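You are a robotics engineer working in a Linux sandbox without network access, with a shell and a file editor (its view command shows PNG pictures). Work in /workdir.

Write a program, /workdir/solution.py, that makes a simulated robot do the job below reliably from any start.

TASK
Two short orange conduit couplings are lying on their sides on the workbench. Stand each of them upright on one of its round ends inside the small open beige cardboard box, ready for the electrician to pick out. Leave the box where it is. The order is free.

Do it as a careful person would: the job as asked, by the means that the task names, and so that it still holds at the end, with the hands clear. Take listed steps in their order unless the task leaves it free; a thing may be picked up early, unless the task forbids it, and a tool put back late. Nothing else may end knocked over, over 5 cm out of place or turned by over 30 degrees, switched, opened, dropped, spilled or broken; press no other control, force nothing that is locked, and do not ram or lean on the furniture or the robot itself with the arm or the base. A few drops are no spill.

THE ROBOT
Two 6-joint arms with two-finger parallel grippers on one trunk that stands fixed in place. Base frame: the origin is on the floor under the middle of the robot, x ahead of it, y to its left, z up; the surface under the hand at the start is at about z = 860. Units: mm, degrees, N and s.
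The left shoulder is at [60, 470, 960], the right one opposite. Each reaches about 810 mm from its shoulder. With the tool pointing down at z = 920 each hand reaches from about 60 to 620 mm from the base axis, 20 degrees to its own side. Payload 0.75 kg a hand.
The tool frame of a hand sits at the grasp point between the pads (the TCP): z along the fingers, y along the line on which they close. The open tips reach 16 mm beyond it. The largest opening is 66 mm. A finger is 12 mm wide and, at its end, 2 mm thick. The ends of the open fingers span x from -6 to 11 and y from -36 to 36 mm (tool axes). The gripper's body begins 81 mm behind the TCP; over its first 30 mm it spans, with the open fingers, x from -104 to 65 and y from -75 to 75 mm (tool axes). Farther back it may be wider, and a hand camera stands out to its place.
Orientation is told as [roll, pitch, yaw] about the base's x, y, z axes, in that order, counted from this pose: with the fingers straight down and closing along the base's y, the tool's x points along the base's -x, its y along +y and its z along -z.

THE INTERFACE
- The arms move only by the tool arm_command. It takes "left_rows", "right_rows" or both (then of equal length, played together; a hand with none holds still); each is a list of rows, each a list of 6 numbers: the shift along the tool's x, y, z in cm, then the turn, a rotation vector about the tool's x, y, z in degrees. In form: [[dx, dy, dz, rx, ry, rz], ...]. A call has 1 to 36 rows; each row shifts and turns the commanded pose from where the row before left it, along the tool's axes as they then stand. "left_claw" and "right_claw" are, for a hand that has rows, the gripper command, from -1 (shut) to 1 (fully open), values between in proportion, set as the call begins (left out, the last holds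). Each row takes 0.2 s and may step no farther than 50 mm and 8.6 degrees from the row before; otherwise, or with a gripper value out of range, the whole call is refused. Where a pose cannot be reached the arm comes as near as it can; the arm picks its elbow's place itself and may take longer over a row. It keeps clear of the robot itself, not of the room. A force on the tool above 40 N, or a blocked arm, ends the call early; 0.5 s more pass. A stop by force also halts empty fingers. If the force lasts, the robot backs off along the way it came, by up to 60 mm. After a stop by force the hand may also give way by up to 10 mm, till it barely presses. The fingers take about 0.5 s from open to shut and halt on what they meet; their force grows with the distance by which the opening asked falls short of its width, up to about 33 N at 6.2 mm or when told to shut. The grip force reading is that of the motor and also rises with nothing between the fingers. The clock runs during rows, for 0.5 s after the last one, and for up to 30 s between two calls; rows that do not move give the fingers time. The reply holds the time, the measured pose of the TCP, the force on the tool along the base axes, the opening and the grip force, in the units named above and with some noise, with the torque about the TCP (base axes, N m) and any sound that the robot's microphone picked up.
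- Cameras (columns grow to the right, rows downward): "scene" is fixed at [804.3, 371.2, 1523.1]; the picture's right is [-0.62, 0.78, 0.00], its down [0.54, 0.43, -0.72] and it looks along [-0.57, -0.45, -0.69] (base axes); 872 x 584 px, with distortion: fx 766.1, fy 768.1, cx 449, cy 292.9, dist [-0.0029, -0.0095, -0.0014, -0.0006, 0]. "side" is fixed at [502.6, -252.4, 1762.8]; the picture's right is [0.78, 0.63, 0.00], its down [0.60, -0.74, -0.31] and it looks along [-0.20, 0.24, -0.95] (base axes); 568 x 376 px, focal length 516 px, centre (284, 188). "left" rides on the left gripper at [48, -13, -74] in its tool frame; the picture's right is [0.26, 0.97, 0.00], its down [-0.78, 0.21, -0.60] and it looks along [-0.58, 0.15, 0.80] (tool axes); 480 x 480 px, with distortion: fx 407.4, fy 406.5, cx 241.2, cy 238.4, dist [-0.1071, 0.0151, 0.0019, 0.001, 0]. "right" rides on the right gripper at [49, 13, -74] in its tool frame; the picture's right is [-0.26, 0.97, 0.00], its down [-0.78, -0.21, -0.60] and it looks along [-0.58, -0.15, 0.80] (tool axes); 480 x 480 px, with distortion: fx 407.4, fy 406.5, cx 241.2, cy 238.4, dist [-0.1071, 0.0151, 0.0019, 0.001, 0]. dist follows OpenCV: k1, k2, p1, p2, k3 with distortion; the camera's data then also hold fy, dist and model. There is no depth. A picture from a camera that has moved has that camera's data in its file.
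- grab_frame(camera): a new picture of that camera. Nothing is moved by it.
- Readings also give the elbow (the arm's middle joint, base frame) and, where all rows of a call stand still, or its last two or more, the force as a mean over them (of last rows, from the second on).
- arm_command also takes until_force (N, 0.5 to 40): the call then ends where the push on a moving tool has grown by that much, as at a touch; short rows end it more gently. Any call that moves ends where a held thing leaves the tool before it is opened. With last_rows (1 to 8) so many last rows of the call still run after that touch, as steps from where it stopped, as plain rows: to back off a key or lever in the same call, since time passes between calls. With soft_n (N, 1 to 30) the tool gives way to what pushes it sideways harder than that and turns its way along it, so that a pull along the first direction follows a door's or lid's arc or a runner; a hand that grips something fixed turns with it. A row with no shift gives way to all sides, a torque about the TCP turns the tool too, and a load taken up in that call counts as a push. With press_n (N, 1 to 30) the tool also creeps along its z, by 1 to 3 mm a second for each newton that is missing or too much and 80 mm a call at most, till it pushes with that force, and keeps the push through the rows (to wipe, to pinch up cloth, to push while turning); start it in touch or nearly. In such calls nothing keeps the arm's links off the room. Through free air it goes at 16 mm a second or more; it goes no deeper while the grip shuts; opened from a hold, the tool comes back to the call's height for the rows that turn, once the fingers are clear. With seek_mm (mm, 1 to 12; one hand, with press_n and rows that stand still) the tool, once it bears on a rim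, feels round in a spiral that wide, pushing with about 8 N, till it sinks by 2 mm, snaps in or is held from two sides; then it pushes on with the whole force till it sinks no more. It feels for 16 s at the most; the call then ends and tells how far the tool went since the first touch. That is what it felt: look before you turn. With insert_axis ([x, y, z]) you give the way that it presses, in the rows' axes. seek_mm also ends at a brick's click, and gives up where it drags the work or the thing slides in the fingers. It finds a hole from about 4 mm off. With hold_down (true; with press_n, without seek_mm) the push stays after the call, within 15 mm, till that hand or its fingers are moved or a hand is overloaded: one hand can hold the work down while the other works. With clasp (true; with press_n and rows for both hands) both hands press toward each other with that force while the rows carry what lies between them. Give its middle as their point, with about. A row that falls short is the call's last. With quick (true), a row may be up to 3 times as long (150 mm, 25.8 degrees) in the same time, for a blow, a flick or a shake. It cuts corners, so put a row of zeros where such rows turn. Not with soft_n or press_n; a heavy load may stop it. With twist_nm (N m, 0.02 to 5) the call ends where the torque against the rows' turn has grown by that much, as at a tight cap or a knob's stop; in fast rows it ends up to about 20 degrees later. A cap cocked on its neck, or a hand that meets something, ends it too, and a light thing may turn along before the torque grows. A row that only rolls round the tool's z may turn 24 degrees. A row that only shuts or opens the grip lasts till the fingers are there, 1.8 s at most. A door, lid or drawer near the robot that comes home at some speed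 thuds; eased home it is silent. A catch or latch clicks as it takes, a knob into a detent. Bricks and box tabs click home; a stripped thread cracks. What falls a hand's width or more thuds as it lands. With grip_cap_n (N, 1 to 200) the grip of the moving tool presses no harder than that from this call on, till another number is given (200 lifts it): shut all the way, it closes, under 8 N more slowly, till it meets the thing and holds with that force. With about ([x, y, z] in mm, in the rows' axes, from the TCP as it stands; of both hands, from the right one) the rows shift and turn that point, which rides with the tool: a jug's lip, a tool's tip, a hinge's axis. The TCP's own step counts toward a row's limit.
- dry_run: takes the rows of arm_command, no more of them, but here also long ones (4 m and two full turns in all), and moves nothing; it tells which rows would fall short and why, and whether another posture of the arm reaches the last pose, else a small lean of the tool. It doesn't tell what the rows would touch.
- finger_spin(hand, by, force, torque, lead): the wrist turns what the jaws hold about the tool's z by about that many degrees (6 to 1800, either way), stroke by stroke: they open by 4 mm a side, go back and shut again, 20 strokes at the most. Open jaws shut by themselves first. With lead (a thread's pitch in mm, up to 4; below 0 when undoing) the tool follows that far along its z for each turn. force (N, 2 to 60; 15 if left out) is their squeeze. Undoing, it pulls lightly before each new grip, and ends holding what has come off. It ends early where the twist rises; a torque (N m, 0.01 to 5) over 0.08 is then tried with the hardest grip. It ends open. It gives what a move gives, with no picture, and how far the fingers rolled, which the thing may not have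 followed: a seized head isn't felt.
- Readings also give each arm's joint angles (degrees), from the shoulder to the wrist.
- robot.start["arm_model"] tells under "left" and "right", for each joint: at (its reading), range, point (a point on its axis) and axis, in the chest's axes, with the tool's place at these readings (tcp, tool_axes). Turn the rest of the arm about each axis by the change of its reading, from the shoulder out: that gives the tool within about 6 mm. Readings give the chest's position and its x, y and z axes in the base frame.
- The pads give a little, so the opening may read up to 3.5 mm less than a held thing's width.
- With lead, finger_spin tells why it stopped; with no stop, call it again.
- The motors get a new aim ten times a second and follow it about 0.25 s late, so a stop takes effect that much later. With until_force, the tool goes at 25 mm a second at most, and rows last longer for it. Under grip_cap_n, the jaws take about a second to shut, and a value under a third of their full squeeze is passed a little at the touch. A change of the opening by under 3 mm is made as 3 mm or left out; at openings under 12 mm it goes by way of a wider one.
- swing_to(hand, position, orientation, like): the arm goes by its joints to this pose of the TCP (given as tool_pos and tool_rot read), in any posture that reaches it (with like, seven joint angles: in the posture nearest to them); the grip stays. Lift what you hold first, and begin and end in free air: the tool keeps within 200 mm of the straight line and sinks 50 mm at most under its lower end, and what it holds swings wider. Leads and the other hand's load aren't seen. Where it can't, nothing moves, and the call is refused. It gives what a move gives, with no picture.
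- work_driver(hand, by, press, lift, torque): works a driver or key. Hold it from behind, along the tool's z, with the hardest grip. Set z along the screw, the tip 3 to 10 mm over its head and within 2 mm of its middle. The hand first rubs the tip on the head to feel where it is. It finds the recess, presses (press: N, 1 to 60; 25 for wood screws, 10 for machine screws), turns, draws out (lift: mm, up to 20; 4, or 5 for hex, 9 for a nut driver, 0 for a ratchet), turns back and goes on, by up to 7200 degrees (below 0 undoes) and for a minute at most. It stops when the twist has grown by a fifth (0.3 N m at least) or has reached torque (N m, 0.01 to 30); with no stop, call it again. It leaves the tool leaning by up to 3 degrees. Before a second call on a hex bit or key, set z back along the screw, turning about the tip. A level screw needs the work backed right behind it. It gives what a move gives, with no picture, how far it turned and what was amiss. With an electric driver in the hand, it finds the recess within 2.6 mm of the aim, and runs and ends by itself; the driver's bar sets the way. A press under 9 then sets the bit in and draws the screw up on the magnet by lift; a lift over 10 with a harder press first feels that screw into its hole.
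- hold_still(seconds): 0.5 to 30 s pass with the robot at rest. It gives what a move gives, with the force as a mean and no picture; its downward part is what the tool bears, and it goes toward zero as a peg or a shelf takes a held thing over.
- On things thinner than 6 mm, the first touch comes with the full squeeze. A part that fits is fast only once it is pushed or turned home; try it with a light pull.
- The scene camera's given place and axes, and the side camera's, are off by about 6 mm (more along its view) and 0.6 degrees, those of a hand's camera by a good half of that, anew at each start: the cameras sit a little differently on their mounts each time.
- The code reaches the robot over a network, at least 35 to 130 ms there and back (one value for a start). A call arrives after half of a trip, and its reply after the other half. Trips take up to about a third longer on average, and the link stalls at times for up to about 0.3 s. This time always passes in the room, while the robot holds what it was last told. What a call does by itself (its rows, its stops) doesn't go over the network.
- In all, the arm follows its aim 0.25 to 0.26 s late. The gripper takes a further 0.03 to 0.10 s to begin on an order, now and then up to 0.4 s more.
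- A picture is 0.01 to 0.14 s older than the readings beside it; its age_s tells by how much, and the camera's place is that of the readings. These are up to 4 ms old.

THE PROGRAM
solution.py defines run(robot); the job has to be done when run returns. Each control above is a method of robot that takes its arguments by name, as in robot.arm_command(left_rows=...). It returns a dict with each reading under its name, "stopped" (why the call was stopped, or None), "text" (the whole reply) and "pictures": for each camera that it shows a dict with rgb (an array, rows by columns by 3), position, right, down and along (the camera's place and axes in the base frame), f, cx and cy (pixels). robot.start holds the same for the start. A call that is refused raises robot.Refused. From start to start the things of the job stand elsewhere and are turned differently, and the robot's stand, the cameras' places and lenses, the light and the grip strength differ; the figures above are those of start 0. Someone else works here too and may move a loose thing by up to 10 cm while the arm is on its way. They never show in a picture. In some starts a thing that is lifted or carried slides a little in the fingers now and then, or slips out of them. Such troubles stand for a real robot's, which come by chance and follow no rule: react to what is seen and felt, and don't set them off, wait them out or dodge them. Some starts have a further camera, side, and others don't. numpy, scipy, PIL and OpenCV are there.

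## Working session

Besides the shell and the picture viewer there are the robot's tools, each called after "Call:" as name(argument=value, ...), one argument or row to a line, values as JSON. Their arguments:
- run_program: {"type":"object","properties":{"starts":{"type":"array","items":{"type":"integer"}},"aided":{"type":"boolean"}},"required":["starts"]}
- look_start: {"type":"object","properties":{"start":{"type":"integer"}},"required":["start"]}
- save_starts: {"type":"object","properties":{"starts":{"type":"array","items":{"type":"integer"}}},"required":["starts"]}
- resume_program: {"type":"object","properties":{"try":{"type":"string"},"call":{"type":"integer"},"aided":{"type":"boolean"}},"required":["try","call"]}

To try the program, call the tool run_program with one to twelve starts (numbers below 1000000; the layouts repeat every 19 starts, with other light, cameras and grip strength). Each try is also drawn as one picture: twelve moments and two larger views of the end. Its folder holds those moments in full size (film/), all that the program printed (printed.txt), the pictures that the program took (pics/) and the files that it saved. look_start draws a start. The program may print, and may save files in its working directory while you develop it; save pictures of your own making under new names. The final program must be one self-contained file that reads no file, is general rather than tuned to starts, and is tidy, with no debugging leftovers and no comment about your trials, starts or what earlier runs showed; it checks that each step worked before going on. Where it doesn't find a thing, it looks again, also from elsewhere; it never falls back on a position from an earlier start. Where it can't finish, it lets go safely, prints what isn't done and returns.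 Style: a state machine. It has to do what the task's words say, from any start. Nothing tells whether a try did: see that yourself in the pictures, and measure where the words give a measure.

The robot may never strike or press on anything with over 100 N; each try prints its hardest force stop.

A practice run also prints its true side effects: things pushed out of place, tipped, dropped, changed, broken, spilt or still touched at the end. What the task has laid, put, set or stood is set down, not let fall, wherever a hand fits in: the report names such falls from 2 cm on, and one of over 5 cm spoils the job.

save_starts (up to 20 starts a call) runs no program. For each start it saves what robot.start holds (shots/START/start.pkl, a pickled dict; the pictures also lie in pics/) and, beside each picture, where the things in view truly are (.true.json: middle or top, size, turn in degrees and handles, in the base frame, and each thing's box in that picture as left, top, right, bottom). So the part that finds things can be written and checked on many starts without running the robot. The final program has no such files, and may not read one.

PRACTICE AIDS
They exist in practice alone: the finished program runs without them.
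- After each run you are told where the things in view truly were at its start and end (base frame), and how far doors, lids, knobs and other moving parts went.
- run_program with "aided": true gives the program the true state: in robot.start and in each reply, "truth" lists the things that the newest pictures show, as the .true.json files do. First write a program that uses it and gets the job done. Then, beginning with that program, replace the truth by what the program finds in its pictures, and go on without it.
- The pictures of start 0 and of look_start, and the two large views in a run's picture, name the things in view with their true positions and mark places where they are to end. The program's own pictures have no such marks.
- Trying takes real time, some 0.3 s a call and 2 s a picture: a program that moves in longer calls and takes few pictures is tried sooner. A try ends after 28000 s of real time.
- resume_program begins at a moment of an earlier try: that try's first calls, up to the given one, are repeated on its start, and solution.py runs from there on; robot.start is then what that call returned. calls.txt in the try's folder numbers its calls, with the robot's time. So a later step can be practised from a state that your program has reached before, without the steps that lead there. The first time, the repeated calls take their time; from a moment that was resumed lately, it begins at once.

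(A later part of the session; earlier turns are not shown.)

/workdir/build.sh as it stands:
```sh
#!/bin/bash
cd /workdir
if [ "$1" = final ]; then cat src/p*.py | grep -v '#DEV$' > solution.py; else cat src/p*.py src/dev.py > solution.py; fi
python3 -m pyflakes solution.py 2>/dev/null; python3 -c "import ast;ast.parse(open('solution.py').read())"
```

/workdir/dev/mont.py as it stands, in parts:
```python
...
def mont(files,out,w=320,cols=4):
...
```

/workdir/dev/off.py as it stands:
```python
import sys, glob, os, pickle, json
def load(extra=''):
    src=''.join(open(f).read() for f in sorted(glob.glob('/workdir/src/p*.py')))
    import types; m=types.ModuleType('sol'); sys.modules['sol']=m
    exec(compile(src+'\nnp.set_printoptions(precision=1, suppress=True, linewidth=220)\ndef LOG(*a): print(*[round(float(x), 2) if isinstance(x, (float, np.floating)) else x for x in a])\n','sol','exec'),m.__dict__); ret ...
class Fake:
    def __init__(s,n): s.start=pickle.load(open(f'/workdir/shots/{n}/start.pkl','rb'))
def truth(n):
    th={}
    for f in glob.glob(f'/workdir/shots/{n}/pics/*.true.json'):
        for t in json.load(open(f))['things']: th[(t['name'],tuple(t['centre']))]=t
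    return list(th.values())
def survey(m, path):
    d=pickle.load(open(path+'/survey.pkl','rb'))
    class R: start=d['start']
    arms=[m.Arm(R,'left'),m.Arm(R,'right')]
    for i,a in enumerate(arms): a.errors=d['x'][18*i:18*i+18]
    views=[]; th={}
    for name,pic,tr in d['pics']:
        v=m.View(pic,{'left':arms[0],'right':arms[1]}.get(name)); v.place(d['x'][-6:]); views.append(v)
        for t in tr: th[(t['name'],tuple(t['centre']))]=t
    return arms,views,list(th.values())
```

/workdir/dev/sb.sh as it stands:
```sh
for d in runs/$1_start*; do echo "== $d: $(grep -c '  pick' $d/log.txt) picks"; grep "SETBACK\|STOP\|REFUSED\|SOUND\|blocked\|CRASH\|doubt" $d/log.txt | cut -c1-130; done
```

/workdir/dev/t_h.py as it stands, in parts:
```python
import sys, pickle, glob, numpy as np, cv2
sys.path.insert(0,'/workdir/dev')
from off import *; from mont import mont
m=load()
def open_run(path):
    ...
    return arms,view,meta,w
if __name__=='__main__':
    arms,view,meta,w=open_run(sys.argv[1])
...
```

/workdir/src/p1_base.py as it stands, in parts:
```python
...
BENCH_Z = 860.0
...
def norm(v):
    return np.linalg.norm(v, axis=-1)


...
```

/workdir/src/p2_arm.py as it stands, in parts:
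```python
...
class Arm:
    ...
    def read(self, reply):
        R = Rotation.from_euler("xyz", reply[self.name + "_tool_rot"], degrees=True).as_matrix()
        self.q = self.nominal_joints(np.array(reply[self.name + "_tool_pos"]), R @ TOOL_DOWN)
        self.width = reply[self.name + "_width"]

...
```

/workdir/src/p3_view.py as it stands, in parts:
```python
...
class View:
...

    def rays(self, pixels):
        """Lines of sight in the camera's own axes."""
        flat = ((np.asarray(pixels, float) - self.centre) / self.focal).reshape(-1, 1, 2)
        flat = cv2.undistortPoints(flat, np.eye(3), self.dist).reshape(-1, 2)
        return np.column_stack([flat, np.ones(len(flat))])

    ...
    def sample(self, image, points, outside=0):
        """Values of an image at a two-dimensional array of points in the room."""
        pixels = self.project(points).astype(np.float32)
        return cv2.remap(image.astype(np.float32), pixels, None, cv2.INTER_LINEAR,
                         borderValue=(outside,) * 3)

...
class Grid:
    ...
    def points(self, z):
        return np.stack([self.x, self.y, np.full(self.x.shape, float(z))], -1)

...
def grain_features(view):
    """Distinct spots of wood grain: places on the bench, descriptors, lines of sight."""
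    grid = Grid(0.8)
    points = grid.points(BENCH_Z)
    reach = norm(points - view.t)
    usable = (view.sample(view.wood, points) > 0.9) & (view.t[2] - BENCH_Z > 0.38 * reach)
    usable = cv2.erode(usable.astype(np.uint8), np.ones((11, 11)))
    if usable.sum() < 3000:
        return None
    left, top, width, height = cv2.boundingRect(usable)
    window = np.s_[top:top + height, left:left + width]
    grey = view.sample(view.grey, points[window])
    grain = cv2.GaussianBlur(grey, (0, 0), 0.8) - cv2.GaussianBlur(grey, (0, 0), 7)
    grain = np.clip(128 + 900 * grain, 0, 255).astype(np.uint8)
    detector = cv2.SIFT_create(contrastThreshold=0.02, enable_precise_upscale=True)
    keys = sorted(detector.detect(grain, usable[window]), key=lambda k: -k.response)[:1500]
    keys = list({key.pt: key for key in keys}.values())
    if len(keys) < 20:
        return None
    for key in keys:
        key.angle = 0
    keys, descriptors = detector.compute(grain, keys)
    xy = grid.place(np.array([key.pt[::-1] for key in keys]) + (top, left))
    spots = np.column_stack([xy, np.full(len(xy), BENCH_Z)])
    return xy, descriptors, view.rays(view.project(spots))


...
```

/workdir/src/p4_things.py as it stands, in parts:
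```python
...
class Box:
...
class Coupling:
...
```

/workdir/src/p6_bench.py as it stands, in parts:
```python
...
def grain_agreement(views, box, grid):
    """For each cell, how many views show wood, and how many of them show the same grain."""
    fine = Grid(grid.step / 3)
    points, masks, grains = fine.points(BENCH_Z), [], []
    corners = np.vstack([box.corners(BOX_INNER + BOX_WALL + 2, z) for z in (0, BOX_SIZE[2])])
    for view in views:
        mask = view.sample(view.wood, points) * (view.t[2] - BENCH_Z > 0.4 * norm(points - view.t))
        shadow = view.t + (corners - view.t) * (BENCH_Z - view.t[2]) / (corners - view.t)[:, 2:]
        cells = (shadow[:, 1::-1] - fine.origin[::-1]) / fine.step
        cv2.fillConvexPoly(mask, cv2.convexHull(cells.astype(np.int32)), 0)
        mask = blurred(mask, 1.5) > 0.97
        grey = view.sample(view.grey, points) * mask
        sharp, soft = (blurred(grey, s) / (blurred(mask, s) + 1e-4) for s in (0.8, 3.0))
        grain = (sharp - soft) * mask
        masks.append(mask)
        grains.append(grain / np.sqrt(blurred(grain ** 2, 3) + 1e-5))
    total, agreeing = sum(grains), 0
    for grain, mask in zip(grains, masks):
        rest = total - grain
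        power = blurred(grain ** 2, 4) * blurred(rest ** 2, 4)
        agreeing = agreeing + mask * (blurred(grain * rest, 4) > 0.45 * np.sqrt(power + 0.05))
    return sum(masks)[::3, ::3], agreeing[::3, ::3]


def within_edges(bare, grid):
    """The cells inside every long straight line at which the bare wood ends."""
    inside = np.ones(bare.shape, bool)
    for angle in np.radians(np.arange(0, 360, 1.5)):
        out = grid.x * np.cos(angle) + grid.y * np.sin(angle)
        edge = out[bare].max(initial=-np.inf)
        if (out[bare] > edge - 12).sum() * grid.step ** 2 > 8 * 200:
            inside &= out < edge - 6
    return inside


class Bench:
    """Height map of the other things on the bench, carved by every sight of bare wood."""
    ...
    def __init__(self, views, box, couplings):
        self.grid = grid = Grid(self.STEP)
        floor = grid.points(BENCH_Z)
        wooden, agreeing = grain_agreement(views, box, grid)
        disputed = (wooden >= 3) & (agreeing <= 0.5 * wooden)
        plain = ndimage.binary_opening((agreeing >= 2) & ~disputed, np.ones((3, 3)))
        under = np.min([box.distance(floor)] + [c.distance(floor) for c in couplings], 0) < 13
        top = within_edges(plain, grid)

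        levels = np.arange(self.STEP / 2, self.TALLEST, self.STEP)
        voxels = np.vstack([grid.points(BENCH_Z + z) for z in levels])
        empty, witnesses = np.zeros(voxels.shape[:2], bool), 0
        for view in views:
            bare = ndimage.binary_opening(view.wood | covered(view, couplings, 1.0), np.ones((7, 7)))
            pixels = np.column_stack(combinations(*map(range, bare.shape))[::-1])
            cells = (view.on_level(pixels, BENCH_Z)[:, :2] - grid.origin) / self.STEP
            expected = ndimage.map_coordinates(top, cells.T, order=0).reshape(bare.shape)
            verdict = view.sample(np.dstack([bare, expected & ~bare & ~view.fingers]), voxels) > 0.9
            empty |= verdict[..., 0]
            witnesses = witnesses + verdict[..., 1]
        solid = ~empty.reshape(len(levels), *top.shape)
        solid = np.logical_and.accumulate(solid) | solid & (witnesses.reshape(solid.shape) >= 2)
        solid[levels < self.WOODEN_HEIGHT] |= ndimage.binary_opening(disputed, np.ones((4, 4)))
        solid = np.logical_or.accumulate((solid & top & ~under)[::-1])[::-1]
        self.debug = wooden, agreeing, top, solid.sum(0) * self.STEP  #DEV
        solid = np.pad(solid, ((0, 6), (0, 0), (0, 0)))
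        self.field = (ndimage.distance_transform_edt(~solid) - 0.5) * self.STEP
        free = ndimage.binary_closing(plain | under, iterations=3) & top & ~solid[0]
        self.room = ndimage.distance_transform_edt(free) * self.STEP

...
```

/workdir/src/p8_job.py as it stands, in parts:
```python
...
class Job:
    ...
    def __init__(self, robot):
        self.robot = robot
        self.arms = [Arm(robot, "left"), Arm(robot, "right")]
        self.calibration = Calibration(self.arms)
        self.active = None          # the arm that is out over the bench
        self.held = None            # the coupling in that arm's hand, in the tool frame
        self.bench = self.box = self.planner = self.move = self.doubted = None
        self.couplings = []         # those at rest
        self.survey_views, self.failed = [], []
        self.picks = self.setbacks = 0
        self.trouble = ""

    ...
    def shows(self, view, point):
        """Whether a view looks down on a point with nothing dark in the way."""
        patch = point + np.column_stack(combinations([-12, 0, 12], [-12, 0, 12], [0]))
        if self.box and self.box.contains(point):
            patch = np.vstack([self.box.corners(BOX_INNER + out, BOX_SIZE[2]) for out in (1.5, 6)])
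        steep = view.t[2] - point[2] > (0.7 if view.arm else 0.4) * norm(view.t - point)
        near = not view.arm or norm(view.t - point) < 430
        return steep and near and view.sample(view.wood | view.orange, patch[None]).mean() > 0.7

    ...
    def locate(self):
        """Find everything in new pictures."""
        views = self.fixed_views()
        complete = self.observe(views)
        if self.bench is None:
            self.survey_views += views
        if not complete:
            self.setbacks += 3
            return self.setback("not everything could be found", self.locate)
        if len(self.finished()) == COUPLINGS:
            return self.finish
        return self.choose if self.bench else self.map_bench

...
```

View /workdir/pics/m.png

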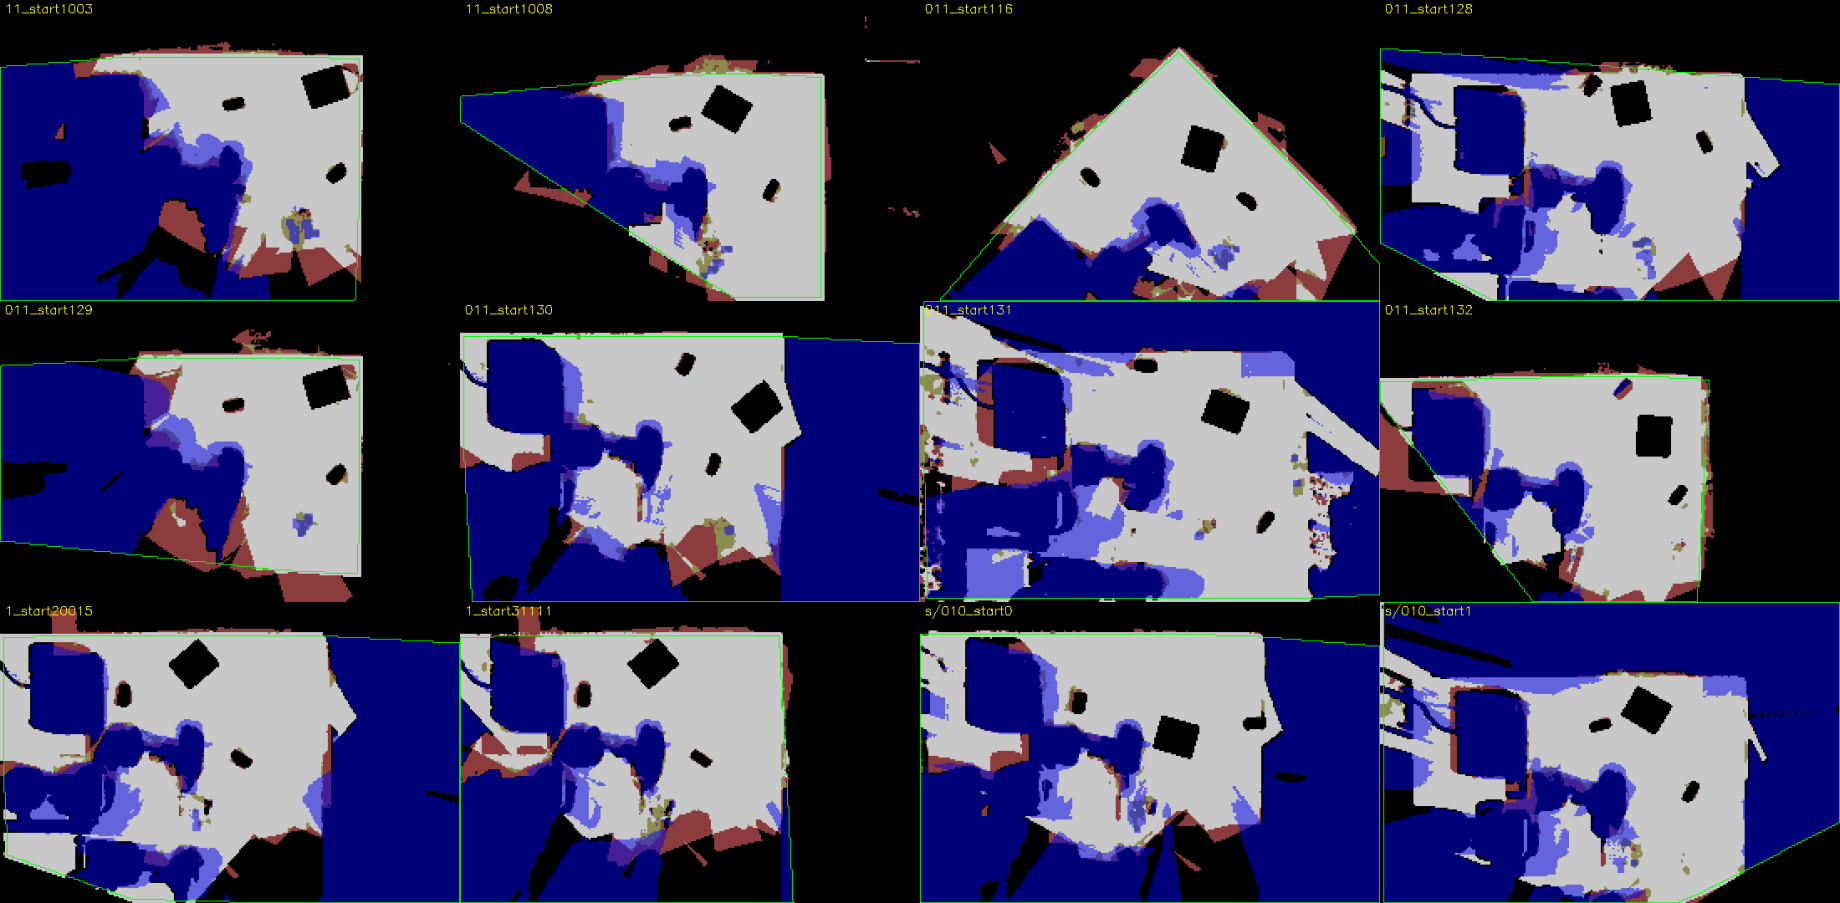

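```bash
cd /workdir && python3 - <<'E'
p='src/p6_bench.py'
s=open(p).read()
s=s.replace('''def within_edges(bare, grid):
    """The cells inside every long straight line at which the bare wood ends."""
''','''def within_edges(bare, watched, grid):
    """The cells inside every long straight line at which the bare wood is seen to end."""
''')
s=s.replace('''        if (out[bare] > edge - 12).sum() * grid.step ** 2 > 8 * 200:''','''        if (out[bare & watched] > edge - 12).sum() * grid.step ** 2 > 8 * 200:''')
s=s.replace('''        top = within_edges(plain, grid)
''','''        watched = sum(view.sample(~view.fingers, floor) * view.is_steep(floor) for view in views) > 1.9
        top = within_edges(plain, ndimage.binary_erosion(watched, iterations=5), grid)
''')
s=s.replace('''        mask = view.sample(view.wood, points) * (view.t[2] - BENCH_Z > 0.4 * norm(points - view.t))''','''        mask = view.sample(view.wood, points) * view.is_steep(points)''')
open(p,'w').write(s)
p='src/p3_view.py'
s=open(p).read()
s=s.replace('''    def rays(self''','''    def is_steep(self, points, sine=0.4):
        """Whether the camera looks down on points rather than across them."""
        return self.t[2] - points[..., 2] > sine * norm(points - self.t)

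    def rays(self''')
s=s.replace('''    reach = norm(points - view.t)
    usable = (view.sample(view.wood, points) > 0.9) & (view.t[2] - BENCH_Z > 0.38 * reach)
''','''    usable = (view.sample(view.wood, points) > 0.9) & view.is_steep(points, 0.38)
''')
open(p,'w').write(s)
p='src/p8_job.py'
s=open(p).read()
s=s.replace('''        steep = view.t[2] - point[2] > (0.7 if view.arm else 0.4) * norm(view.t - point)
''','''        steep = view.is_steep(point, 0.7 if view.arm else 0.4)
''')
open(p,'w').write(s)
E
cat > dev/t_map2.py <<'E'
import sys,re,time; sys.path.insert(0,'/workdir/dev')
from t_h import *
def survey_views(path):
    arms,view,meta,w=open_run(path)
    n=int([re.search(r'#(\d+)',l).group(1) for l in open(path+'/log.txt') if 'STATE choose' in l][0])
    vs=[view(x['n']) for x in meta if x['n']<=n]
    return arms,[v for v in vs if v.arm]+[v for v in vs if not v.arm][-1:],w
def draw(b,name):
    wooden,agree,top,h=b.debug
    im=np.zeros(top.shape+(3,),np.uint8); im[wooden>=1]=(60,60,140); im[wooden>=2]=(80,140,140); im[agree>=2]=(200,200,200)
    im[h>0]=(im[h>0]*0.5+np.array([120,0,0])).astype(np.uint8)
    im=cv2.resize(im,None,fx=2,fy=2,interpolation=cv2.INTER_NEAREST)
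    c,_=cv2.findContours(cv2.resize(top.astype(np.uint8),None,fx=2,fy=2,interpolation=cv2.INTER_NEAREST),cv2.RETR_LIST,cv2.CHAIN_APPROX_NONE)
    cv2.drawContours(im,c,-1,(0,255,0),1); cv2.putText(im,name,(5,15),0,.5,(0,255,255),1)
    return im
if __name__=='__main__':
  ims=[]
  for path in sys.argv[1:]:
    arms,vs,w=survey_views(path)
    b=m.Bench(vs,m.Box(*w['box']),[m.Coupling(*c) for c in w['couplings']])
    ims.append(draw(b,path[-12:]))
  mont(ims,'/workdir/pics/m.png',400,4)
E
time python3 dev/t_map2.py runs/011_start* runs/010_start{0,1,2,3,6,7}
```

```text
real	0m48.180s
user	1m10.652s
sys	0m2.426s
```

View /workdir/pics/m.png

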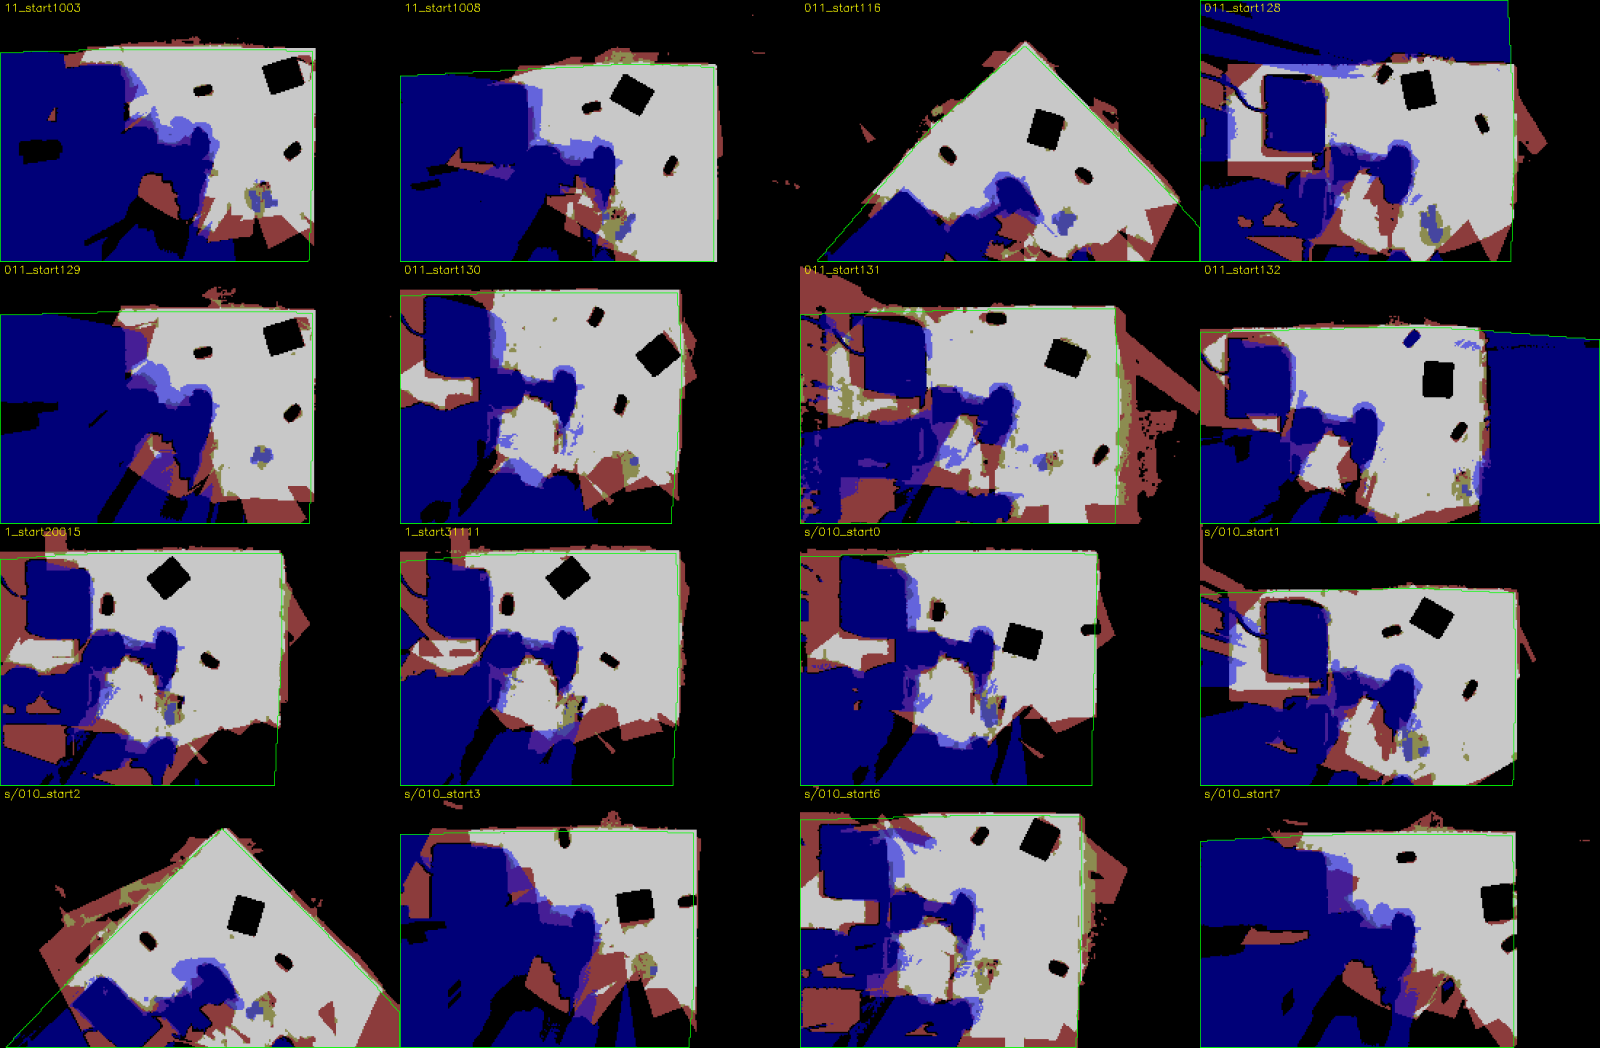

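```bash
cd /workdir && python3 - <<'E'
p='src/p6_bench.py'
s=open(p).read()
s=s.replace('''        edge = out[bare].max(initial=-np.inf)
''','''        edge = np.sort(out[bare])[:-20].max(initial=-np.inf)
''')
open(p,'w').write(s)
p='src/p8_job.py'
s=open(p).read()
s=s.replace('''            self.survey_views += views
''','''            self.survey_views += [view for view in views if view.arm]
''')
open(p,'w').write(s)
E
sed -i 's/\[-1:\],w/[:1],w/' dev/t_map2.py; ./build.sh; python3 dev/t_map2.py runs/011_start{128,132,131,116,20015,1008} runs/010_start{0,2,4,8,9,11}
```

```text
(no output)
```

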